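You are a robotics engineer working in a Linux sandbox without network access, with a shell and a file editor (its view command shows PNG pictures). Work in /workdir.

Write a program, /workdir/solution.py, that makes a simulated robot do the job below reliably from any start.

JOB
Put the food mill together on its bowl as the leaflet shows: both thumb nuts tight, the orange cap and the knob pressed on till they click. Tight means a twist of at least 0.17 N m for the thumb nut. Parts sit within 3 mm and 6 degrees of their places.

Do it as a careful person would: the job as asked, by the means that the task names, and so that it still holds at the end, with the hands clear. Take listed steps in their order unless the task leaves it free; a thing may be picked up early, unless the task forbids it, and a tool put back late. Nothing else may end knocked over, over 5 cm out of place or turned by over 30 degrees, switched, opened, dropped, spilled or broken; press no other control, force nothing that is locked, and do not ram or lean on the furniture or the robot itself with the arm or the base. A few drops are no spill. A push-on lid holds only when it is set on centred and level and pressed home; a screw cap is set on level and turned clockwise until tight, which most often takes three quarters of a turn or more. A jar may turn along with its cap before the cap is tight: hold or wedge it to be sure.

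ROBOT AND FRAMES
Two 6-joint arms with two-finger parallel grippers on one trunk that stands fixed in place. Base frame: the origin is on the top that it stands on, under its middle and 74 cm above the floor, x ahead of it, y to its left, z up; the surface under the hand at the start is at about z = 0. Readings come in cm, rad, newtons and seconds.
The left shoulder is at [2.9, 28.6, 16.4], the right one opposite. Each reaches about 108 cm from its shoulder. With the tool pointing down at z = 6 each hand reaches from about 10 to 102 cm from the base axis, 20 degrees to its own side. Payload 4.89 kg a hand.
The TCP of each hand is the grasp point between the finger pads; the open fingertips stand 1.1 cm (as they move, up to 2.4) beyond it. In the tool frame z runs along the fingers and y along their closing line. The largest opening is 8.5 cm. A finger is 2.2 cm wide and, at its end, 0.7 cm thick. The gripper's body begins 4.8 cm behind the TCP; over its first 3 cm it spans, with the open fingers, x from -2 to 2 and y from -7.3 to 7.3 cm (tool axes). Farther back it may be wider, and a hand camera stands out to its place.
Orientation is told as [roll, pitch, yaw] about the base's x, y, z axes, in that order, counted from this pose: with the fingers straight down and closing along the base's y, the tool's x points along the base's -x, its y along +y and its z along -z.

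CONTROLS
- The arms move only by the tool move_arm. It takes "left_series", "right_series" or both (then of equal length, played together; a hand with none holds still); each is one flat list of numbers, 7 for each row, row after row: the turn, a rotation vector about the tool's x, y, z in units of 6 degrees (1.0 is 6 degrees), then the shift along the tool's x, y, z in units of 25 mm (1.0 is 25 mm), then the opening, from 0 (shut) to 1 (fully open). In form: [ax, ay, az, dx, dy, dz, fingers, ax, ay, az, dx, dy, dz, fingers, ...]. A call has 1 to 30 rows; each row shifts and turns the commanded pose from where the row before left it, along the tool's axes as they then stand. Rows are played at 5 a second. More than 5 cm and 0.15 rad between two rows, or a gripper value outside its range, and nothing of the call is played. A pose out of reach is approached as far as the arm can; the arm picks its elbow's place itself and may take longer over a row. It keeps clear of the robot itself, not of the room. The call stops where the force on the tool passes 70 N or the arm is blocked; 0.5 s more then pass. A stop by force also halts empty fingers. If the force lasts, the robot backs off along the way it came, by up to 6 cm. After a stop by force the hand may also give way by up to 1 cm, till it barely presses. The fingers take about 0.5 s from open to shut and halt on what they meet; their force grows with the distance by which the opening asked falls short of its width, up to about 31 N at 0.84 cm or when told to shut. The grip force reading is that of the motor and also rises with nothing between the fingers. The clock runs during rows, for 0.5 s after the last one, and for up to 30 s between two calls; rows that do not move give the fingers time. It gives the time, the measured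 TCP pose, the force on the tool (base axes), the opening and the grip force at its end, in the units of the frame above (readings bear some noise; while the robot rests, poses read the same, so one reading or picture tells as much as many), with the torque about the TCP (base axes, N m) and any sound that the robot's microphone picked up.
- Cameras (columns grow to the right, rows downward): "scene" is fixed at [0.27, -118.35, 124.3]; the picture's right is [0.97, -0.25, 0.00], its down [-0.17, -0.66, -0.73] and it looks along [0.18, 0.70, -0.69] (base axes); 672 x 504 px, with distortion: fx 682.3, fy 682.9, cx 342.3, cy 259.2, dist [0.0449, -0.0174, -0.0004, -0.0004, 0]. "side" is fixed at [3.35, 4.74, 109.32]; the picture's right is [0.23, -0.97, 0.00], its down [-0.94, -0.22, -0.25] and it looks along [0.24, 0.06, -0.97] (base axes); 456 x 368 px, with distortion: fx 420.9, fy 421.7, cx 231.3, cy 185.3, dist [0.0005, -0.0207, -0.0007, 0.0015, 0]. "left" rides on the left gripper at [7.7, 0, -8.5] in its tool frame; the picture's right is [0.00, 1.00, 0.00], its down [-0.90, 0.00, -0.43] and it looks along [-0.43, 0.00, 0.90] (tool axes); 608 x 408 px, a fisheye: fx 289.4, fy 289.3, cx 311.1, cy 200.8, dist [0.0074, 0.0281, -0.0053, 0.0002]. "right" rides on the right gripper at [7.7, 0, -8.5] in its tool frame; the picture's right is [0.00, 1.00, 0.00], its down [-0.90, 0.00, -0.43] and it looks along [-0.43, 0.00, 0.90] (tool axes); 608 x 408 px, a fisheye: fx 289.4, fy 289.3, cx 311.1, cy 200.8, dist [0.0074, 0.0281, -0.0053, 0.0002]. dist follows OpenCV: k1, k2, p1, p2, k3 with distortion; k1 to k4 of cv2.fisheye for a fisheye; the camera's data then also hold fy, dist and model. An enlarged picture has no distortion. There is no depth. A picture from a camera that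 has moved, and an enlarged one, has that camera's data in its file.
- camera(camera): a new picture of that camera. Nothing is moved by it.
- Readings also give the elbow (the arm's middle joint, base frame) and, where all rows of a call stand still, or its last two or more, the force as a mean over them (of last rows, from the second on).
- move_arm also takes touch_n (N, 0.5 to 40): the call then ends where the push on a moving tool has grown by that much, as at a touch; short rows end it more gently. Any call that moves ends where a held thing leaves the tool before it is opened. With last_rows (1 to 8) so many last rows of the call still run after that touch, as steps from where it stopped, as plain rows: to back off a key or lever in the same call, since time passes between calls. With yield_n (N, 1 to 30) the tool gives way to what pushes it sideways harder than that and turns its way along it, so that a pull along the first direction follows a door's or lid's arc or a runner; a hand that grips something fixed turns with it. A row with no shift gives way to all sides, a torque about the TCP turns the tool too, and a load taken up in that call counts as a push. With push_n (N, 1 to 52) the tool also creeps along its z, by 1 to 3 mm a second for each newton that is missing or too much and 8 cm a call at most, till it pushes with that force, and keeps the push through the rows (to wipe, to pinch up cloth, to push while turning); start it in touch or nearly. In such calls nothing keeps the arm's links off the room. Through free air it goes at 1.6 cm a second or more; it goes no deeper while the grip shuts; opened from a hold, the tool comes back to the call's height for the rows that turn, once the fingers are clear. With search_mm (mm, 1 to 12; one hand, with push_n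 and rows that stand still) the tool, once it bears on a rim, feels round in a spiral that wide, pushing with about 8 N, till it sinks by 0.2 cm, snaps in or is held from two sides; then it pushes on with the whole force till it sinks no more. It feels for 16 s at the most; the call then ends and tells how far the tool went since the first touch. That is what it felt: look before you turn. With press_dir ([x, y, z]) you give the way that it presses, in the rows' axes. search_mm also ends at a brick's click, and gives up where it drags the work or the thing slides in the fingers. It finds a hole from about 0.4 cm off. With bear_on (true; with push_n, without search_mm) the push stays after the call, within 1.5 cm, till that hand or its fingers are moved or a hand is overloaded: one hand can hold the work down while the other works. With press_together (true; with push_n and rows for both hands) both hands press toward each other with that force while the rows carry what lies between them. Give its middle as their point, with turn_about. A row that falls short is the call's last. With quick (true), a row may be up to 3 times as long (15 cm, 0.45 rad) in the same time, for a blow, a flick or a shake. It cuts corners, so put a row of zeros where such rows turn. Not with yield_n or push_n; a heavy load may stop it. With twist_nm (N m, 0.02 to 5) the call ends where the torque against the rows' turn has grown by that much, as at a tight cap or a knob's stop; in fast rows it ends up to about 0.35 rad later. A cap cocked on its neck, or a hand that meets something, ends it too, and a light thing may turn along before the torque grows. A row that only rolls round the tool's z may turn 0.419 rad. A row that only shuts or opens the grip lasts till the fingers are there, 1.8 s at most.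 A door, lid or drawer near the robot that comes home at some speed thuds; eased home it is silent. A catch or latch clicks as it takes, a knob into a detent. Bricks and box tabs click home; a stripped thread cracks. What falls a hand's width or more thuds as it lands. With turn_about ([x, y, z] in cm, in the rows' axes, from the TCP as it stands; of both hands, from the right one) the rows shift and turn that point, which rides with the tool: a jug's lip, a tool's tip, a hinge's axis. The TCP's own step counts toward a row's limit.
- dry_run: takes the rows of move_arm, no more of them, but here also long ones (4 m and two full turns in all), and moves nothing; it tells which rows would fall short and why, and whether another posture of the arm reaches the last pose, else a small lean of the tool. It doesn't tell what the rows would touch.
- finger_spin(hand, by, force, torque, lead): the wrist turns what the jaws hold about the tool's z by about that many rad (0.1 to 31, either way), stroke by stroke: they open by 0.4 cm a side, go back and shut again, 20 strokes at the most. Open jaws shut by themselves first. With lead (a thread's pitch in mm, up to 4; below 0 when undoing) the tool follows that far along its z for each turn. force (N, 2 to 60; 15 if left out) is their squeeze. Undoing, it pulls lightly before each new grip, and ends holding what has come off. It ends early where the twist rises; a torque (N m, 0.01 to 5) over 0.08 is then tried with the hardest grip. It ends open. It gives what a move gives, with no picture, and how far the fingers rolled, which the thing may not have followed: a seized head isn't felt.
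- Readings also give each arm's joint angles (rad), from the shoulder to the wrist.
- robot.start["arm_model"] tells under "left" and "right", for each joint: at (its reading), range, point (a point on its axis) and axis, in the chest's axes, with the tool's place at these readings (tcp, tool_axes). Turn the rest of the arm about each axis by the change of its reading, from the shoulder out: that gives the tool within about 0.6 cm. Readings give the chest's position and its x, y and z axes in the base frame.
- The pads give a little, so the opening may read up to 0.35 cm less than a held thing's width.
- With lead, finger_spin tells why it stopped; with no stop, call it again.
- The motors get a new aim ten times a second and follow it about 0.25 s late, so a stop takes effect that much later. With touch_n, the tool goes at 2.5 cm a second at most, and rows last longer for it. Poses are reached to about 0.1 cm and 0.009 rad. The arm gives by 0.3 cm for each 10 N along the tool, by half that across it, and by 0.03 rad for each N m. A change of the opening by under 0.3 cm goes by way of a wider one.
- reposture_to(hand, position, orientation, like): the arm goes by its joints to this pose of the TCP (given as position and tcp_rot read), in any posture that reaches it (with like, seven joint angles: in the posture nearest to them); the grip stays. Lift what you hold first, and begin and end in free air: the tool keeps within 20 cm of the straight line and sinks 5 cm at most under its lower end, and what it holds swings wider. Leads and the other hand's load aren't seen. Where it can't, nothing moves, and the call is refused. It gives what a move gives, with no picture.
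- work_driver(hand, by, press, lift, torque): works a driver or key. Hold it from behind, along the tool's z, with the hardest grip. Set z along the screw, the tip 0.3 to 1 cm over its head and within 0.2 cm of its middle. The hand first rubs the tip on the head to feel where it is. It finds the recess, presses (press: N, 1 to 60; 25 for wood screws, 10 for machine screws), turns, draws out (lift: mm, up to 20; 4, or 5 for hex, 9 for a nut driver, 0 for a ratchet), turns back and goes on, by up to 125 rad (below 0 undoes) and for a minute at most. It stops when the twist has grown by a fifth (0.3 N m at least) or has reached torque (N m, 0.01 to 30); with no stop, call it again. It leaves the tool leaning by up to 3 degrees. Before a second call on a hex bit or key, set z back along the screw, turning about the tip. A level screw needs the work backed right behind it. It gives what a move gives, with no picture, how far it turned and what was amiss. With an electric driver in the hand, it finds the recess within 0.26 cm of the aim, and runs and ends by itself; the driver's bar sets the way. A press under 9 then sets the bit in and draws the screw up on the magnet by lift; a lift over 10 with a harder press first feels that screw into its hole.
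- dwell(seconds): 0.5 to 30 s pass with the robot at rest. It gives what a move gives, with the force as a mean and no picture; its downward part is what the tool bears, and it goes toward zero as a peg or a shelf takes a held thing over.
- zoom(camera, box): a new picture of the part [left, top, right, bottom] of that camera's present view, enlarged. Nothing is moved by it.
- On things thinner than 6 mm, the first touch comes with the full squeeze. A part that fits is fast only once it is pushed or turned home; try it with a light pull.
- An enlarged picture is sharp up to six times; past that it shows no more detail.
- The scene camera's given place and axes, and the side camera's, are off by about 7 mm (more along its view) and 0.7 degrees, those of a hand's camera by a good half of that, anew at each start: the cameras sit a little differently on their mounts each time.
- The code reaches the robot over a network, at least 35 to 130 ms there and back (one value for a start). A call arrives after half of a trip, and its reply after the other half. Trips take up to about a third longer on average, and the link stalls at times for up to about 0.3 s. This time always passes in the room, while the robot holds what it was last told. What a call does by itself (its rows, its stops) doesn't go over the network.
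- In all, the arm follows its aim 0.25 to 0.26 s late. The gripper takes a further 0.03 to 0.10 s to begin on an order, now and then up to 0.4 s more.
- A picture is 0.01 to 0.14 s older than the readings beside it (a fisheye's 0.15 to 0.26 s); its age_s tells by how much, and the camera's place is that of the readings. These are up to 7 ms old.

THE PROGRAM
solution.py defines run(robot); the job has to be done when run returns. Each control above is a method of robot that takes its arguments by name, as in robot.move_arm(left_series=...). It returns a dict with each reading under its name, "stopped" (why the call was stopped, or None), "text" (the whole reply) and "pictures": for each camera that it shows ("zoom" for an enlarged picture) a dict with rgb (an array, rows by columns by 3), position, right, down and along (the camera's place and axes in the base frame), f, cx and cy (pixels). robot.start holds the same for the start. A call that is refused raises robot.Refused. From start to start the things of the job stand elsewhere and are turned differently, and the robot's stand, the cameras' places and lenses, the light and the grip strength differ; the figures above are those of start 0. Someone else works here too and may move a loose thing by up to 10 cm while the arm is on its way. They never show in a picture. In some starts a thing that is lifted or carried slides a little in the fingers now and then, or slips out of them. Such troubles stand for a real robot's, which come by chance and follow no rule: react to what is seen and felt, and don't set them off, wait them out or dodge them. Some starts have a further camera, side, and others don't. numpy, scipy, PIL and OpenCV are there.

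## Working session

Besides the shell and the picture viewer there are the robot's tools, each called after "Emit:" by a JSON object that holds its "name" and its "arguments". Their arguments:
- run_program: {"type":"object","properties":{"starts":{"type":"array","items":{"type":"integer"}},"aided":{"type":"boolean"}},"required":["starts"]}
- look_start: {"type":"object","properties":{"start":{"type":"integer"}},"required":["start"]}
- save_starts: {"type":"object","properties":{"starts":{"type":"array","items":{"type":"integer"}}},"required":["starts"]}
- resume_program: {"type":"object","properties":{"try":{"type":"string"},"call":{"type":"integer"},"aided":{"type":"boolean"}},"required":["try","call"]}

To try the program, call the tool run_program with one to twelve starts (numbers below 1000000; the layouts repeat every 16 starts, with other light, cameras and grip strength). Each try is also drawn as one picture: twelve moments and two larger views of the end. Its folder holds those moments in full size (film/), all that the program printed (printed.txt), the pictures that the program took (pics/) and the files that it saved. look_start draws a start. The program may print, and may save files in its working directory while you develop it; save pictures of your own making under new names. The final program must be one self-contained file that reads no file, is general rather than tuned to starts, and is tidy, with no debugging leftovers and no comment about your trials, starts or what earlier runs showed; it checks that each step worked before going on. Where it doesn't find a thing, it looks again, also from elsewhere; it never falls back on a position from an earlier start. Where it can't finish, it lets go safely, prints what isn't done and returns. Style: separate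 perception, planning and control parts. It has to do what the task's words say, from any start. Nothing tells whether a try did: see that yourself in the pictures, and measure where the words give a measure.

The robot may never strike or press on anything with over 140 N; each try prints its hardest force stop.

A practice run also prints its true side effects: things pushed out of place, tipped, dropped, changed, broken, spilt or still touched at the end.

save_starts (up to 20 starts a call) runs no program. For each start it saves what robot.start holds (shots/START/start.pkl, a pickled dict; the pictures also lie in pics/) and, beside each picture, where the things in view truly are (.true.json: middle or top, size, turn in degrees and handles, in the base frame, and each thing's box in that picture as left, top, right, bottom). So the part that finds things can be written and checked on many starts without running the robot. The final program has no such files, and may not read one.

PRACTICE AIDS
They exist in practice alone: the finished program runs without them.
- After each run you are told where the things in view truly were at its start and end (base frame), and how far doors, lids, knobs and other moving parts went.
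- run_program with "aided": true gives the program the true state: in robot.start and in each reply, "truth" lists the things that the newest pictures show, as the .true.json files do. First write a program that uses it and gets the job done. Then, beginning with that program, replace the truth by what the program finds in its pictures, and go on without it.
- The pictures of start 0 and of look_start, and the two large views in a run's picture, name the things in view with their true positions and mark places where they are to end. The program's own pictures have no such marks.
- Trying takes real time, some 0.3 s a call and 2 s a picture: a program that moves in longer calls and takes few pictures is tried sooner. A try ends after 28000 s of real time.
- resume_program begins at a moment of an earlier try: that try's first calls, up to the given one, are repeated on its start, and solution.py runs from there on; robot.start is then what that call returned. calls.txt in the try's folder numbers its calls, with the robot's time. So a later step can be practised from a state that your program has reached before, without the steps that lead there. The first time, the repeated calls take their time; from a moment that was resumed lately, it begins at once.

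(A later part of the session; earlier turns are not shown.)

```bash
cd /workdir; cat src/s4_ctrl.py
```

```text
# =============================================================================
# Control: moving, gripping, feeling and taking pictures
# =============================================================================

class Hand:
    """One arm with its gripper and camera. Each move starts from the measured pose."""

    def __init__(self, robot, side, sounds):
        self.robot, self.side, self.sounds = robot, side, sounds
        start = robot.start
        self.arm = Arm(np.add(start["chest position"], start["arm_model"][side]["point"][0]))
        self.lens = start["pictures"][side]
        self.optics = Optics()
        self.other = None
        self.opening = FULL_OPENING
        self.held = self.held_width = None
        self.held_at = None  # the held thing's pose in the tool frame
        self.taken = None  # its pose before it was picked up
        self.read(start)

    def read(self, reply):
        rotation = Rotation.from_euler("xyz", reply[f"{self.side}_tcp_rot"]).as_matrix()
        self.pose = pose(reply[f"{self.side}_position"], rotation) @ FINGERS_DOWN
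        self.width = reply[f"{self.side}_gripper_width"]

    def call(self, control, **arguments):
        """Calls one of the robot's controls and takes in what the reply tells."""
        try:
            reply = getattr(self.robot, control)(**arguments)
        except self.robot.Refused as refusal:
            raise Trouble(f"a call was refused: {refusal}") from refusal
        self.sounds += re.findall("snap|pop", str(reply.get("heard")))
        if "time" in reply:
            self.read(reply)
            self.other.read(reply)
            self.check_grip(reply)
            self.other.check_grip(reply)
        return reply

    def check_grip(self, reply):
        left_tool = f"({self.side} hand): the held thing left" in (reply.get("stopped") or "")
        if self.held and (left_tool or self.width < self.held_width / 2):
            thing, self.held = self.held, None
            raise Trouble(f"the {thing.part.name} slipped out of the fingers")

    @property
    def span(self):
        """How far apart the fingers are or are about to be."""
        return max(self.opening, self.width)

    @property
    def load(self):
        """Points in the tool frame that have to be kept clear along with the hand."""
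        if self.held:
            cloud = self.held.part.mesh.cloud
            return apply(self.held_at, cloud[::len(cloud) // 250 + 1])
        return finger_gap(self.span)

    @property
    def balls(self):
        return [group[0] for group in self.arm.balls(self.pose[None], self.span)[0]]

    def play(self, tools, **options):
        """Moves through the tool poses, one row for each. Returns why the move was stopped, or None."""
        steps = [inverse(before) @ after for before, after in zip([self.pose, *tools], tools)]
        rows = [[*turn_vector(step) / np.radians(6), *step[:3, 3] / 2.5, self.opening / FULL_OPENING] for step in steps]
        for first in range(0, len(rows), 30):
            series = np.ravel(rows[first:first + 30]).tolist()
            reply = self.call("move_arm", **{f"{self.side}_series": series}, **options)
            if any("out of reach" in key for key in reply):
                raise Trouble(f"the {self.side} arm fell short")
            if reply["stopped"]:
                return reply["stopped"]
        return None

    def line(self, goal, stride=2.0, **options):
        """Moves straight to the goal, by at most `stride` cm a row."""
        return self.play(steps_between(self.pose, goal, stride, 0.1), **options)

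    def follow(self, corners):
        """Moves along a planned route, pausing at its corners."""
        stride = 3.0 if self.held else 4.4
        tools = steps_between(self.pose, self.arm.tools(corners[:1])[0], stride, 0.135)
        for first, second in zip(corners, corners[1:]):
            fine = self.arm.tools(between(first, second, 0.5))
            steps = [inverse(a) @ b for a, b in zip(fine, fine[1:])]
            pace = max(max(np.linalg.norm(s[:3, 3]) / stride, np.linalg.norm(turn_vector(s)) / 0.135) for s in steps)
            count = int(pace * len(steps)) + 1
            tools += [*self.arm.tools(np.linspace(first, second, count + 1)[1:]), fine[-1]]
        if stopped := self.play(tools):
            raise Trouble(f"the {self.side} arm was stopped: {stopped}")

    def rest(self, seconds=0.5):
        self.call("dwell", seconds=seconds)

    def creep_to(self, goal, point=(0, 0, 2), steps=3):
        """Closes in on the goal along the tool's z so that a point of the tool is lined up.

        Every move ends a little off at random, so the sideways misses are averaged over the steps.
        """
        if np.linalg.norm(turn_vector(inverse(self.pose) @ goal)) > 0.008:
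            turned = shift(*apply(self.pose, point) - apply(goal, point)) @ goal
            self.play([*steps_between(self.pose, turned, 1.0, 0.05), turned])
        for step in range(steps):
            miss = apply(goal, point) - apply(self.pose, point)
            gain = np.array([1 / (step + 1), 1 / (step + 1), 1 / (steps - step)])
            aim = shift(*gain * miss) @ self.pose
            self.play([*steps_between(self.pose, aim, 1.0, 0.05), aim])

    def feel_down(self, depth, touch=3.0, stride=0.3):
        """Goes down by that much at the most, and tells whether something was touched."""
        return bool(self.line(shift(z=-depth) @ self.pose, stride, touch_n=touch))

    def press(self, force, tools=None, **options):
        """Pushes straight down with that force, standing still or going through the tool poses."""
        down = (-UP @ self.pose[:3, :3]).tolist()
        return self.play(tools or [self.pose] * 4, push_n=force, press_dir=down, **options)

    def spin(self, by, torque):
        """Turns a nut stroke by stroke, and tells whether the torque was reached."""
        reply = self.call("finger_spin", hand=self.side, by=by, force=15, lead=1.0, torque=torque)
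        self.opening = self.width
        return "torque asked for" in (reply["stopped"] or "")

    def set_opening(self, width):
        self.opening = float(np.clip(width, 0, FULL_OPENING))
        self.play([self.pose] * 3)

    def look(self, point, radius, pause=0.5, at_load=False):
        """An enlarged picture of what lies within the radius of the point."""
        if pause:
            self.rest(pause)
        x, y, z = apply(inverse(self.pose @ self.optics.mount), point)
        lens = self.lens
        angle = np.arctan2(np.hypot(x, y), z)
        pixel = np.array([lens["cx"], lens["cy"]]) + lens["f"] * angle * unit(np.array([x, y]))
        half = np.clip(lens["f"] * np.arctan2(radius, np.linalg.norm([x, y, z])), 40, 200)
        size = np.array(lens["rgb"].shape[1::-1]) - 1
        pixel = np.clip(pixel, half, size - half)
        box = np.round([*(pixel - half), *(pixel + half)]).astype(int).tolist()
        picture = self.call("zoom", camera=self.side, box=box)["pictures"]["zoom"]
        axes = Rotation.from_matrix(np.column_stack([picture[k] for k in ("right", "down", "along")]))
        tool = pose(self.pose[:3, 3], axes.as_matrix() @ CAMERA_MOUNT[:3, :3].T)
        arms = np.concatenate([*self.balls[:2], *self.other.balls])
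        screen = [apply(tool, hand_mesh(self.width).triangles)]
        if self.held and not at_load:
            screen.append(apply(tool @ self.held_at, self.held.part.mesh.triangles))
        return View(picture, tool, self.optics, np.concatenate(screen), arms)
```

```bash
cd /workdir; sed -n 1,420p src/s5_job.py
```

```text
# =============================================================================
# The job: keeping track of the bench, handling parts and assembling the mill
# =============================================================================

class Bench:
    """What is known of the bench, and the moves and pictures that keep it fresh."""

    SURVEY_X, SURVEY_Z, PARKING_Y = 27.0, 30.0, 37.0
    GOOD_SHARE = 0.45

    def __init__(self, robot):
        self.sounds = []
        self.hands = self.left, self.right = [Hand(robot, side, self.sounds) for side in ("left", "right")]
        self.left.other, self.right.other = self.right, self.left
        self.room = Room()
        self.things = mill_things()
        self.bowl, self.hopper = self.things[:2]
        self.trays = [Thing(part) for part in TRAYS]
        self.variety = 0.0

    def standing(self, *but):
        """The things whose place is known. What is in a hand has none."""
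        return [thing for thing in self.things + self.trays if thing.pose is not None and thing not in but]

    @property
    def mounted(self):
        """Whether the hopper is on the bowl."""
        return self.hopper.pose is not None and self.hopper.raised

    def on_mill(self, thing):
        return self.mounted and thing.pose is not None and (thing is self.bowl or thing.raised)

    def space(self, hand, things=None):
        things = self.standing() if things is None else things
        return Space(hand.arm, self.room, things, np.concatenate(hand.other.balls), self.variety)

    def go(self, hand, goal, opening=None):
        """Takes the hand to the goal. Its fingers travel at the narrower of their old and their new opening."""
        if opening is not None and opening < hand.opening:
            hand.set_opening(opening)
        hand.follow(plan_route(self.space(hand), hand.pose, goal, hand.span, hand.load))
        if opening is not None and opening > hand.opening:
            hand.set_opening(opening)

    def parking(self, hand):
        return shift(self.SURVEY_X, np.sign(hand.arm.base[1]) * self.PARKING_Y, self.SURVEY_Z) @ FINGERS_DOWN

    def park(self, hand):
        if not np.allclose(hand.pose, self.parking(hand), atol=0.3):
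            self.go(hand, self.parking(hand))

    def views_of(self, hand, point, size, tilts, margin=1.0):
        """Goes round the point and yields a picture of it from each slant."""
        eyes = []
        for tilt in tilts:
            self.go(hand, plan_viewpoint(self.space(hand), hand.pose, point, size, tilt, hand.span, hand.load, eyes))
            view = hand.look(point, 1.05 * size + margin)
            eyes.append(view.eye)
            yield view

    def overview(self):
        """Wide pictures of the whole bench, from two places for each hand."""
        views = []
        for hand in self.hands:
            self.park(hand)
        for hand in self.hands:
            hand.set_opening(FULL_OPENING)
            side = np.sign(hand.arm.base[1])
            views.append(hand.look((24, side * (self.PARKING_Y + 22), 0), 22))
            for y in (side * self.PARKING_Y, side * 12):
                self.go(hand, shift(self.SURVEY_X, y, self.SURVEY_Z) @ FINGERS_DOWN)
                views += [hand.look((19, y, 0), 20), hand.look((44, y, 0), 24, pause=0)]
            self.park(hand)
        return views

    def look_about(self):
        """Yields pairs of slanting pictures of one part of the bench after the other."""
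        for x, y in itertools.product((self.room.back - 28, 22), (-28, -4, 20, 44)):
            hand = self.left if y > 0 else self.right
            self.park(hand.other)
            try:
                yield list(self.views_of(hand, np.array([x, y, 0.0]), 14, (0.3, 0.7)))
            except Trouble:
                continue

    def get_bearings(self):
        """Measures the room, calibrates both cameras on the bowl and finds all things."""
        for hand in self.hands:
            hand.line(shift(x=min(self.SURVEY_X - hand.pose[0, 3], 0)) @ hand.pose, stride=4)
        views = self.overview()
        for hand in self.hands:
            hand.optics.balance([view for view in views if view.optics is hand.optics])
        self.room.measure(views)
        for hand in self.hands:
            self.calibrate(hand, views)
            self.park(hand)
        self.room.measure(views)
        self.take_stock(views)

    def calibrate(self, hand, overview):
        singles = ([view] for view in sorted(overview, key=lambda view: abs(view.eye[1])))
        for views in itertools.chain(singles, self.look_about()):
            if self.bowl.pose is None:
                Search(views[:1], self.room).find([self.bowl])
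            if self.bowl.pose is not None:
                self.park(hand.other)
                close = list(self.views_of(hand, self.bowl.middle, BOWL.mesh.radius, (0.2, 0.8, 0.5, 0.8)))
                mount, frame, share = fit_mount(upright([*self.bowl.pose[:2, 3], 0]), close)
                if share > 0.58:
                    hand.optics.mount, self.bowl.pose = mount, frame
                    return
                self.bowl.pose = None
        raise Trouble("the bowl was not found")

    def take_stock(self, views):
        """Finds all loose things anew, looking again from other places for those that are missing."""
        if self.mounted:
            found = Thing(HOPPER)
            Search(views, self.room, floor=self.hopper.seat[2, 3]).find([found])
            if found.pose is not None:
                self.move_mill(found.pose)
        mill = [thing for thing in self.things if self.on_mill(thing)]
        loose = [thing for thing in self.things + self.trays if thing not in mill]
        Search(views, self.room, mill).find(loose)
        elsewhere = self.look_about()
        while missing := [thing for thing in loose if thing.pose is None and thing.part not in TRAYS]:
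            more = next(elsewhere, None)
            if more is None:
                break
            Search(more, self.room, self.standing()).find(missing)
        if self.bowl.pose is not None:
            self.bowl.pose = upright([*self.bowl.middle[:2], 0])
        self.room.clutter = 0.0
        self.room.right = min(-37, *(thing.middle[1] - thing.part.mesh.radius for thing in self.standing())) - 9

    def move_mill(self, hopper_pose):
        """Takes note of where the hopper now is on the bench, and with it the bowl and all that it carries."""
        new, old = (upright([*frame[:2, 3], 0], yaw_of(frame)) for frame in (hopper_pose, self.hopper.pose))
        for thing in [thing for thing in self.things if self.on_mill(thing)]:
            thing.pose = new @ inverse(old) @ thing.pose

    def locate(self, hand, thing):
        """Measures a thing from close by, and returns the pictures."""
        part = thing.part
        if self.on_mill(thing):
            return self.inspect(hand, thing)
        views = list(self.views_of(hand, thing.middle, part.mesh.radius, (0.3, 0.8), margin=1.5))
        others = self.standing(thing)
        search = Search(views, self.room, others)
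        guesses = [thing.pose, *(frame for _, frame in search.candidates(part, thing.middle)[:1])]
        spread = np.maximum(part.spread, [0, 0, 0, 0.05, 0.05, 0])
        frame, share = fit_best(part, guesses, views, spread, 1.0, reach=0.3 + part.mesh.radius / 12, others=others)
        if share < self.GOOD_SHARE or search.agreement(part, frame, views) < 0.4:
            raise Trouble(f"the {part.name} is no longer where it was")
        thing.pose, thing.score = straightened(part, frame), share
        return views

    def glance(self, hand, point, may_turn=True):
        """Follows a slight shift of the mill or the bare bowl from where the hand is. Tells whether it was seen."""
        body = self.hopper if self.mounted else self.bowl
        spread = body.part.spread * [1, 1, 0.003, 0.1, 0.1, 0.5 if may_turn else 0.003]
        frame, shares = fit_pose(body.part, body.pose, [hand.look(point, 10.5)], spread, 0.6, self.standing(body),
                                 basis=pose(body.pose[:3, 3]))
        if shares[0] < self.GOOD_SHARE:
            return False
        if body is self.hopper:
            self.move_mill(frame)
        else:
            body.pose = frame
        return True

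    def inspect(self, hand, *things):
        """Measures the mill and these things on it, and returns the pictures."""
        hopper = self.hopper
        wide, close = [], {thing: [] for thing in things if thing is not hopper}
        for view in self.views_of(hand, apply(hopper.pose, (0, 0, 6)), 9.0, (0.35, 0.7), margin=2.0):
            wide.append(view)
            for thing in close:
                close[thing].append(hand.look(thing.middle, thing.part.mesh.radius + 1, pause=0))
        spread = HOPPER.spread * ([1, 1, 1, 5, 5, 1] if hopper in things else 1)
        guesses = [hopper.pose @ turn(z=yaw) for yaw in (0, 0.12, -0.12)]
        frame, hopper.score = fit_best(HOPPER, guesses, wide, spread, 0.6, reach=0.8, others=self.standing(hopper))
        if hopper.score < self.GOOD_SHARE:
            raise Trouble("the mill is not where it was")
        self.move_mill(frame)
        if hopper in things:
            hopper.pose, self.bowl.pose = frame, upright([*frame[:2, 3], 0])
        for thing, views in close.items():
            guesses = [shift(z=lift) @ thing.pose for lift in np.arange(0, min(thing.part.travel, 2.5), 0.6)]
            spread = np.maximum(thing.part.spread * [0.5, 0.5, 0.5, 0, 0, 0.5], [0, 0, 0, 0.03, 0.03, 0])
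            frame, thing.score = fit_best(thing.part, guesses, views, spread, 0.55, others=self.standing(thing))
            thing.pose = frame if thing.score > 0.35 else None
        for thing in things:
            if thing.pose is None:
                thing.seated = False
                raise Trouble(f"the {thing.part.name} is not on the mill")
        return [*wide, *itertools.chain(*close.values())]


def straightened(part, frame):
    """The pose without its lean, if that is too slight to be measured."""
    if lean_of(frame) > 0.02 + 0.1 / part.mesh.radius:
        return frame
    middle = part.mesh.middle
    return upright(apply(frame, middle), yaw_of(frame)) @ shift(*-middle)


class Handling:
    """Picks things up, watches them in the hand and sets them down."""

    def __init__(self, bench):
        self.bench = bench

    def reach(self, hand, thing, grip, views):
        """Brings the open fingers round the thing, after a last look at it. Returns the tool's goal."""
        bench, part = self.bench, thing.part
        bench.go(hand, thing.pose @ grip @ shift(z=-stand_off(part)), part.width + FINGER_PLAY)
        views = [*views, hand.look(thing.middle, 1.05 * part.mesh.radius + 0.8)]
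        frame, shares = fit_pose(part, thing.pose, views, part.spread, others=bench.standing(thing))
        if shares[-1] < 0.6 * shares[:-1].mean() and not bench.on_mill(thing):
            raise Trouble(f"the {part.name} is no longer where it was")
        thing.pose = straightened(part, frame)
        tool = thing.pose @ grip
        if hand.line(tool @ shift(z=-1), touch_n=6) or hand.line(tool, touch_n=6):
            raise Trouble(f"the fingers met something on the way to the {part.name}")
        return tool

    def pick(self, hand, thing, grip, views):
        part = thing.part
        tool = self.reach(hand, thing, grip, views)
        hand.set_opening(0)
        width = width_at(part, grip)
        if abs(hand.width - width) > 0.45 or hand.width < width / 2:
            raise Trouble(f"the fingers did not close on the {part.name}")
        lift = max(LIFT, part.travel + 1) if self.bench.on_mill(thing) else LIFT
        along_pads = (inverse(hand.pose) @ tool)[:3, 3] * [1, 0, 1]
        hand.held, hand.held_at, hand.held_width = thing, shift(*along_pads) @ inverse(grip), hand.width
        hand.taken, thing.pose, thing.seated = thing.pose, None, False
        hand.line(shift(z=lift) @ hand.pose, stride=1)

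    @staticmethod
    def watch_load(hand):
        """Follows the held thing if it has slid down between the pads, or swung round them."""
        part = hand.held.part
        view = hand.look(apply(hand.pose @ hand.held_at, part.mesh.middle), 1.05 * part.mesh.radius + 1.5, at_load=True)
        closing = view.tool[:3, 1]
        down = unit(closing * closing[2] - UP)
        pads = pose(apply(view.tool, (0, 0, 1.5)), np.column_stack([np.cross(closing, down), closing, down]))
        spread = np.array([0.04, 0.04, 0.25, 0.01, 0.015, 0.015 if part.period else 1e-4])
        changes = [(0, 0, slide, 0, 0, 0) for slide in (0, 0.4, 0.8, 1.2)]
        if part is HOPPER:
            spread = np.array([0.3, 0.3, 0.4, 0.04, 0.06, 0.06])
            changes += [(0, 0, 0.2, *swing) for swing in itertools.product((0, 0.08, -0.08), repeat=3)]
        elif part in (BRIDGE, CRANK, PADDLE):
            spread[4] = 0.05
            changes += [(0, 0, slide, 0, swing, 0) for slide in (0.1, 0.7) for swing in (0.15, -0.15, 0.35, -0.35)]
        guesses = (nudged(view.tool @ hand.held_at, change, pads) for change in changes)
        frame, share = fit_best(part, guesses, [view], spread, 0.62, basis=pads)
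        if share < 0.35:
            raise Trouble(f"the {part.name} cannot be made out in the fingers")
        seen, points = inverse(view.tool) @ frame, part.mesh.landmarks
        if np.linalg.norm(apply(seen, points) - apply(hand.held_at, points), axis=1).mean() > 0.2:
            hand.held_at = seen

    @staticmethod
    def release(hand):
        thing, hand.held = hand.held, None
        thing.pose = hand.pose @ hand.held_at
        hand.set_opening(hand.width + 1.2)
        hand.line(hand.pose @ shift(z=-stand_off(thing.part)))

    def set_down(self, hand, suits=lambda frame: True):
        """Lets the held thing go on a free spot of the bench, if possible one that suits."""
        bench, part, grip = self.bench, hand.held.part, inverse(hand.held_at)
        options = list(itertools.islice(plan_rests(bench.space(hand), part, grip, hand.taken, hand.pose[:3, 3]), 36))
        if not options:
            raise Trouble(f"there is no room to set the {part.name} down")
        goal = next(filter(suits, options), options[0])
        bench.go(hand, shift(z=LIFT) @ goal @ grip)
        hand.feel_down(LIFT + 0.3)
        self.release(hand)

    def back_off(self, hand):
        """Takes the hand out of wherever a step has left it."""
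        gap = self.bench.space(hand).gaps(hand.pose, hand.width, hand.load)[0]
        if hand.held and gap < 0.8:
            hand.line(shift(z=hand.held.part.travel + 1) @ hand.pose, stride=0.6, touch_n=10)
        elif gap < 0.8:
            if hand.width > 0.2:
                hand.set_opening(max(hand.opening, hand.width + 1.2))
            hand.line(hand.pose @ shift(z=-5), touch_n=10)


class Job:
    """Puts the parts on the mill one after the other, and checks each."""

    ATTEMPTS = 7
    SNUG, TIGHT = 0.2, 0.3  # N m, both above the 0.17 that is asked for
    STEADIED = (BRIDGE, NUT, CRANK)  # put on while the other hand holds the handle
    PROBES = [(0, 0, 0), *ring(0.12, 0, sides=5), *ring(0.24, 0, sides=9, phase=0.3)]  # along x and y, and about z
    STUD_PROBES = [PROBES[0], (0, 0, 0.014), (0, 0, -0.014), *PROBES[1:6], (0, 0, 0.028), (0, 0, -0.028), *PROBES[6:]]

    def __init__(self, robot):
        self.bench = Bench(robot)
        self.handling = Handling(self.bench)
        self.holder = self.handle_grip = self.mill_yaw = None
        self.holding = None  # the hand that is at the handle

    def run(self):
        bench = self.bench
        bench.get_bearings()
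        for thing in bench.things[1:]:
            self.persist(thing.part.name, partial(self.put_on, thing))
        self.persist("last check", self.check_all)

    def persist(self, name, step):
        """Tries a step again and again, each time with free hands, a fresh look at the bench and some variety."""
        bench = self.bench
        for attempt in range(self.ATTEMPTS):
            bench.variety = 15.0 * attempt
            try:
                if attempt:
                    self.free_hands()
                    bench.take_stock(bench.overview())
                return step()
            except Trouble as trouble:
                print(f"{name}: {trouble}")
        raise Trouble(f"gave up on the {name}")

    def free_hands(self):
        """Sets down what is held, lets go of the handle and parks both hands."""
        bench = self.bench
        for hand in bench.hands:
            if hand is not self.holding:
                self.handling.back_off(hand)
        self.let_go_of_handle()
        for hand in bench.hands:
            if hand.held:
                self.make_way(hand)
                self.handling.set_down(hand)
        self.make_way(bench.left)
        bench.park(bench.left)

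    def make_way(self, hand):
        """Parks the other hand. If this one is in its way, this one goes first."""
        try:
            self.bench.park(hand.other)
        except Trouble:
            self.bench.park(hand)
            self.bench.park(hand.other)

    # Choices

    def spaces(self, hand, part, things=None):
        """The spaces in which the hand would take that part and would put it on."""
        bench = self.bench
        space = bench.space(hand, things).beside(hand.other.arm.all_balls(bench.parking(hand.other), FULL_OPENING))
        if part not in self.STEADIED or not bench.mounted:
            return space, space
        return space, space.beside(self.holder.arm.all_balls(bench.hopper.pose @ self.handle_grip, HANDLE_OPENING))

    def seat_of(self, thing):
        seat = thing.host.pose @ thing.seat
        if thing.part is HOPPER:
            return upright(seat[:3, 3], self.mill_yaw)
        return upright(seat[:3, 3], yaw_of(seat if thing.part is CRANK else self.bench.hopper.pose))

    def transfer(self, hand, thing):
        pitches = {NUT: (0,), HOPPER: PITCHES[:5]}.get(thing.part, PITCHES)
        return plan_transfer(*self.spaces(hand, thing.part), thing, self.seat_of(thing), pitches)

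    def workers(self, thing):
        return [self.holder.other] if thing.part in self.STEADIED else self.bench.hands

    def choose_layout(self):
        """Chooses which way the mill is to face and which hand is to hold its handle."""
        bench = self.bench
        loose = [thing for thing in bench.things[2:] if thing.pose is not None]
        to_left = sum(thing.middle[1] - bench.bowl.middle[1] for thing in loose if thing.part in self.STEADIED) < 0
        best = np.inf, None
        for rank, holder in enumerate(bench.hands if to_left else bench.hands[::-1]):
            for swing in np.radians([0, 20, -20, 45, -45, 70, -70, 95, -95]):
                cost = 35 * rank + 25 * abs(swing)
                if cost + 20 < best[0]:
                    self.holder, self.mill_yaw = holder, swing + np.pi * (holder is bench.left)
                    cost += self.layout_cost(loose)
                    best = min(best, (cost, (holder, self.mill_yaw, self.handle_grip)), key=lambda entry: entry[0])
        if best[1] is None:
            raise Trouble("there is no room for the mill on the bowl")
        self.holder, self.mill_yaw, self.handle_grip = best[1]

    def layout_cost(self, loose):
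        bench = self.bench
        placed = Thing(HOPPER, pose=self.seat_of(bench.hopper))
        cloud = np.pad(apply(placed.pose, HOPPER.mesh.cloud[::10]), ((0, 0), (0, 1)))
        if bench.space(self.holder, bench.standing(bench.hopper, bench.bowl)).gaps_of(cloud).min() < 0.5:
            return np.inf
        spaces = {hand: self.spaces(hand, HOPPER, [*bench.standing(bench.hopper), placed])[0] for hand in bench.hands}
        self.handle_grip, room = plan_hold(spaces[self.holder], spaces[self.holder.other], placed.pose)
        cramped = max(8 - apply(placed.pose @ self.handle_grip, -Arm.TOOL * UP)[0], 0)
        cost = 100 * (0.6 - room) + 3 * cramped
        cost += min(300, *(self.transfer(hand, bench.hopper).cost for hand in bench.hands))
        for thing in loose:
            if np.isfinite(cost) and np.linalg.norm((thing.middle - placed.middle)[:2]) < 25:
                cost += min(400, *(plan_grip(spaces[hand], thing).cost for hand in bench.hands))
        return cost

    # Steps

    def put_on(self, thing):
        """Does for one part whatever is still to be done, and checks it."""
        bench, part = self.bench, thing.part
        if thing.pose is None and bench.mounted:
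            thing.pose = self.seat_of(thing)  # not being on the bench, it may have fallen into its place
        if thing.pose is None or thing.host.pose is None:
            raise Trouble("it was not found")
        if part is HOPPER and not thing.sits():
            self.choose_layout()
```

```bash
cd /workdir; sed -n 420,650p src/s5_job.py
```

```text
            self.choose_layout()
        if thing.sits(part.travel if part in (NUT, CAP, KNOB) else 0.3):
            hand = self.return_to(thing)
        else:
            hand = self.bring(thing)
        if part is NUT:
            self.screw_tight(hand, thing)
        self.let_go_of_handle()
        self.make_way(hand)
        if part in (CAP, KNOB):
            self.click(hand, thing)
        self.check(hand, thing)

    def bring(self, thing):
        """Takes the thing to its seat. The fingers stay round a nut, and let go of anything else."""
        hand, transfer = self.take(thing)
        if thing.part in self.STEADIED:
            self.hold_handle()
        self.insert(hand, self.line_up(hand, transfer.goal))
        if thing.part is NUT:
            thing.pose, hand.held = hand.pose @ hand.held_at, None
        else:
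            self.handling.release(hand)
        return hand

    def return_to(self, thing):
        """Comes back to a thing that is on its post. The fingers go round a nut."""
        bench, hand = self.bench, self.holder.other
        self.make_way(hand)
        if thing.part in (NUT, CAP, KNOB):
            views = bench.inspect(hand, thing)
            if not thing.sits(thing.part.travel):
                raise Trouble("it has come off its post")
        if thing.part is NUT:
            self.hold_handle()
            transfer = plan_grip(bench.space(hand), thing, pitches=(0,))
            if not np.isfinite(transfer.cost):
                raise Trouble("it cannot be gripped")
            self.handling.reach(hand, thing, transfer.grip, views)
        return hand

    def take(self, thing):
        """Picks the thing up so that it can go on the mill, first moving it to a better place if need be."""
        bench = self.bench

        def suits(frame):
            moved = replace(thing, pose=frame)
            if lean_of(frame) > 1:
                return any(plan_grip(self.spaces(hand, HOPPER)[0], moved).cost < AWKWARD for hand in bench.hands)
            return any(np.isfinite(self.transfer(worker, moved).cost) for worker in self.workers(thing))

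        for _ in range(4):
            costs = {hand: self.transfer(hand, thing).cost for hand in self.workers(thing)}
            if not np.isfinite(min(costs.values())):
                costs = {hand: plan_grip(self.spaces(hand, HOPPER)[0], thing).cost for hand in bench.hands}
            hand = min(costs, key=costs.get)
            self.make_way(hand)
            views = bench.locate(hand, thing)
            transfer = self.transfer(hand, thing) if hand in self.workers(thing) else Transfer(np.inf)
            if np.isfinite(transfer.cost):
                self.handling.pick(hand, thing, transfer.grip, views)
                return hand, transfer
            transfer = plan_grip(bench.space(hand), thing)
            if not np.isfinite(transfer.cost):
                break
            self.handling.pick(hand, thing, transfer.grip, views)
            self.handling.set_down(hand, suits)
        raise Trouble("it cannot be gripped")

    def hold_handle(self):
        """Steadies the mill by its handle, which also tells exactly which way it faces."""
        hand, bench = self.holder, self.bench
        near = bench.hopper.pose @ self.handle_grip @ shift(z=-HANDLE_STAND_OFF)
        if bench.space(hand).gaps(np.array([near, near @ shift(z=HANDLE_STAND_OFF)]), HANDLE_OPENING).min() < 0.3:
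            bench.park(hand.other)
        bench.go(hand, near, HANDLE_OPENING)
        if not bench.glance(hand, apply(bench.hopper.pose, (0, -6, 6))):
            raise Trouble("the mill is not where it was")
        self.holding = hand
        tool = bench.hopper.pose @ self.handle_grip
        if hand.line(tool @ shift(z=-1), touch_n=5) or hand.line(tool, touch_n=5):
            raise Trouble("the fingers met something on the way to the handle")
        hand.set_opening(0)
        if abs(hand.width - HANDLE_WIDTH) > 0.45:
            raise Trouble("the fingers did not close on the handle")
        bench.move_mill(upright(bench.hopper.pose[:3, 3], yaw_of(hand.pose @ inverse(self.handle_grip))))

    def let_go_of_handle(self):
        if self.holding:
            self.holding, hand = None, self.holding
            hand.set_opening(HANDLE_OPENING)
            hand.line(hand.pose @ shift(z=-HANDLE_STAND_OFF))

    def line_up(self, hand, goal):
        """Brings the held thing over its seat. Returns its goal as seen from there."""
        bench, thing = self.bench, hand.held
        guide, above = thing.guide, shift(z=thing.part.travel + 1.4)
        spin = turn(z=yaw_of(goal) - yaw_of(self.seat_of(thing)))
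        bench.go(hand, above @ self.seat_of(thing) @ spin @ inverse(hand.held_at))
        self.handling.watch_load(hand)
        middle = guide.middle if guide is bench.bowl else apply(bench.hopper.pose, (0, 0, 6))
        if not bench.glance(hand, middle, may_turn=not self.holding) and not self.holding:
            bench.locate(hand, bench.hopper if bench.mounted else bench.bowl)
            bench.go(hand, above @ self.seat_of(thing) @ spin @ inverse(hand.held_at))
            self.handling.watch_load(hand)
        if guide not in (bench.bowl, bench.hopper):
            view = hand.look(apply(guide.pose, thing.post), 3.0, pause=0)
            spread = [0.15, 0.15, 1e-3, 1e-3, 1e-3, 1e-3]
            frame, shares = fit_pose(guide.part, guide.pose, [view], spread, 0.25, bench.standing(guide))
            if shares[0] > bench.GOOD_SHARE:
                guide.pose = frame
        goal = self.seat_of(thing) @ spin
        goal[:2, 3] = apply(guide.pose, thing.post)[:2]
        if bench.space(hand).gaps(goal @ inverse(hand.held_at), hand.width)[0] < -0.1:
            raise Trouble("it has slid too far in the fingers")
        return goal

    def insert(self, hand, goal):
        """Lowers the held thing to its seat. Where it catches, it is lifted and tried a little to the side."""
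        thing = hand.held
        stages = [(goal, 0.0, self.PROBES)]
        if thing.part is BRIDGE:
            on_studs = pose(self.seat_of(thing)[:3, 3], goal[:3, :3])
            stages = [(goal, 1.6, self.PROBES), (on_studs, 0.0, self.STUD_PROBES)]
        height = thing.part.travel + 0.4
        for aim, until, probes in stages:
            for x, y, yaw in probes:
                hand.creep_to(shift(x, y, height) @ aim @ turn(z=yaw) @ inverse(hand.held_at), hand.held_at[:3, 3])
                touched = hand.feel_down(height - until + (0 if until else 0.5))
                height = (hand.pose @ hand.held_at)[2, 3] - goal[2, 3]
                if self.thread_takes(hand) if thing.part is NUT else not touched or height < 0.45:
                    break
                height += 0.35
            else:
                raise Trouble("it does not go down to its seat")

    @staticmethod
    def thread_takes(hand):
        """Gives the held nut a first turn, and tries it with a light pull."""
        start = hand.pose
        room = Arm.ROLL_LIMIT - hand.arm.states(start[None])[0, 5]
        hand.press(3, [start @ turn(z=angle) for angle in np.linspace(0, min(2.0, room), 11)[1:]])
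        if hand.line(shift(z=0.4) @ hand.pose, stride=0.1, touch_n=3):
            return True
        hand.line(shift(z=0.5) @ start)
        return False

    def screw_tight(self, hand, nut):
        """Spins the nut down until the wrist feels enough twist, and then gives it a little more."""
        if not any(hand.spin(31, self.SNUG) for _ in range(4)):
            raise Trouble("it does not get tight")
        hand.spin(1.0, self.TIGHT)
        nut.pose = self.seat_of(nut)
        hand.line(hand.pose @ shift(z=-stand_off(NUT)))

    @property
    def clicks(self):
        """How many parts have snapped on and not popped off again."""
        return self.bench.sounds.count("snap") - self.bench.sounds.count("pop")

    def click(self, hand, thing):
        """Makes the cap or the knob click. A push on the knob can lever the cap off, which is then pressed again."""
        cap, knob = self.bench.things[-2:]
        wanted = 1 if thing is cap else 2
        for pressed in [cap, cap] if thing is cap else [knob, cap, knob, cap]:
            if self.clicks < wanted and (pressed is thing or "pop" in self.bench.sounds):
                self.press_on(hand, pressed)
        if self.clicks < wanted:
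            raise Trouble("it does not click")

    def press_on(self, hand, thing):
        """Presses the cap or the knob with the shut fingertips, harder and harder, until something is heard."""
        bench = self.bench
        top = apply(thing.pose, (0, 0, thing.part.mesh.high[2]))
        tools = np.array([upright(top, yaw) @ turn(y=pitch) @ FINGERS_DOWN @ shift(z=-fingertip(0))
                          for pitch in np.radians([0, 15, -15, 30, -30]) for yaw in np.radians(range(0, 360, 15))])
        gaps = bench.space(hand, bench.standing(thing)).gaps(tools, 0)
        outward = thing.host.pose[:3, 0] * [1, 1, 0]
        costs = np.abs(hand.arm.states(tools)[:, 5]) + 20 * np.maximum(1 - gaps, 0) + 40 * (1 + tools[:, 2, 2])
        tool = tools[np.argmin(costs)]
        heard = len(bench.sounds)
        bench.go(hand, shift(z=1.5) @ tool, opening=0.0)
        hand.creep_to(shift(z=0.5) @ tool)
        hand.feel_down(1.2, touch=2, stride=0.1)
        steps = [(force, 0.0) for force in (4, 8, 12, 16)] if thing.part is CAP else [(2.5, 0.08)] * 6 + [(4, 0.0)]
        for force, slide in steps:
            if bench.sounds[heard:]:
                break
            hand.press(force, [shift(*slide * outward) @ hand.pose] * 4)
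        hand.line(shift(z=2.5) @ hand.pose, stride=0.6)

    def check(self, hand, *things):
        """Makes sure from two sides that the things sit in their places."""
        self.bench.inspect(hand, *things)
        for thing in things:
            thing.seated = thing.sits()
        for thing in things:
            if not thing.seated:
                raise Trouble(f"the {thing.part.name} does not sit in its place")
            if thing.part is HOPPER:
                thing.pose = upright((thing.host.pose @ thing.seat)[:3, 3], yaw_of(thing.pose))

    def check_all(self):
        """Looks once more at what holds the mill together, after mending what an earlier look found amiss."""
        hand = self.holder.other
        fasteners = [thing for thing in self.bench.things if thing.part in (NUT, CAP, KNOB)]
        for thing in fasteners:
            if not thing.seated:
                self.put_on(thing)
        self.make_way(hand)
        self.click(hand, fasteners[-1])
        self.check(hand, *fasteners)


def run(robot):
    job = Job(robot)
    try:
        job.run()
    except Trouble as trouble:
        print(f"Stopped: {trouble}.")
    for _ in range(3):
        try:
            job.free_hands()
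            break
        except Trouble as trouble:
            print(f"While letting go: {trouble}.")
    undone = [thing.part.name for thing in job.bench.things[1:] if not thing.seated]
    print(f"Not done: {', '.join(undone)}." if undone else "The mill is assembled.")
```

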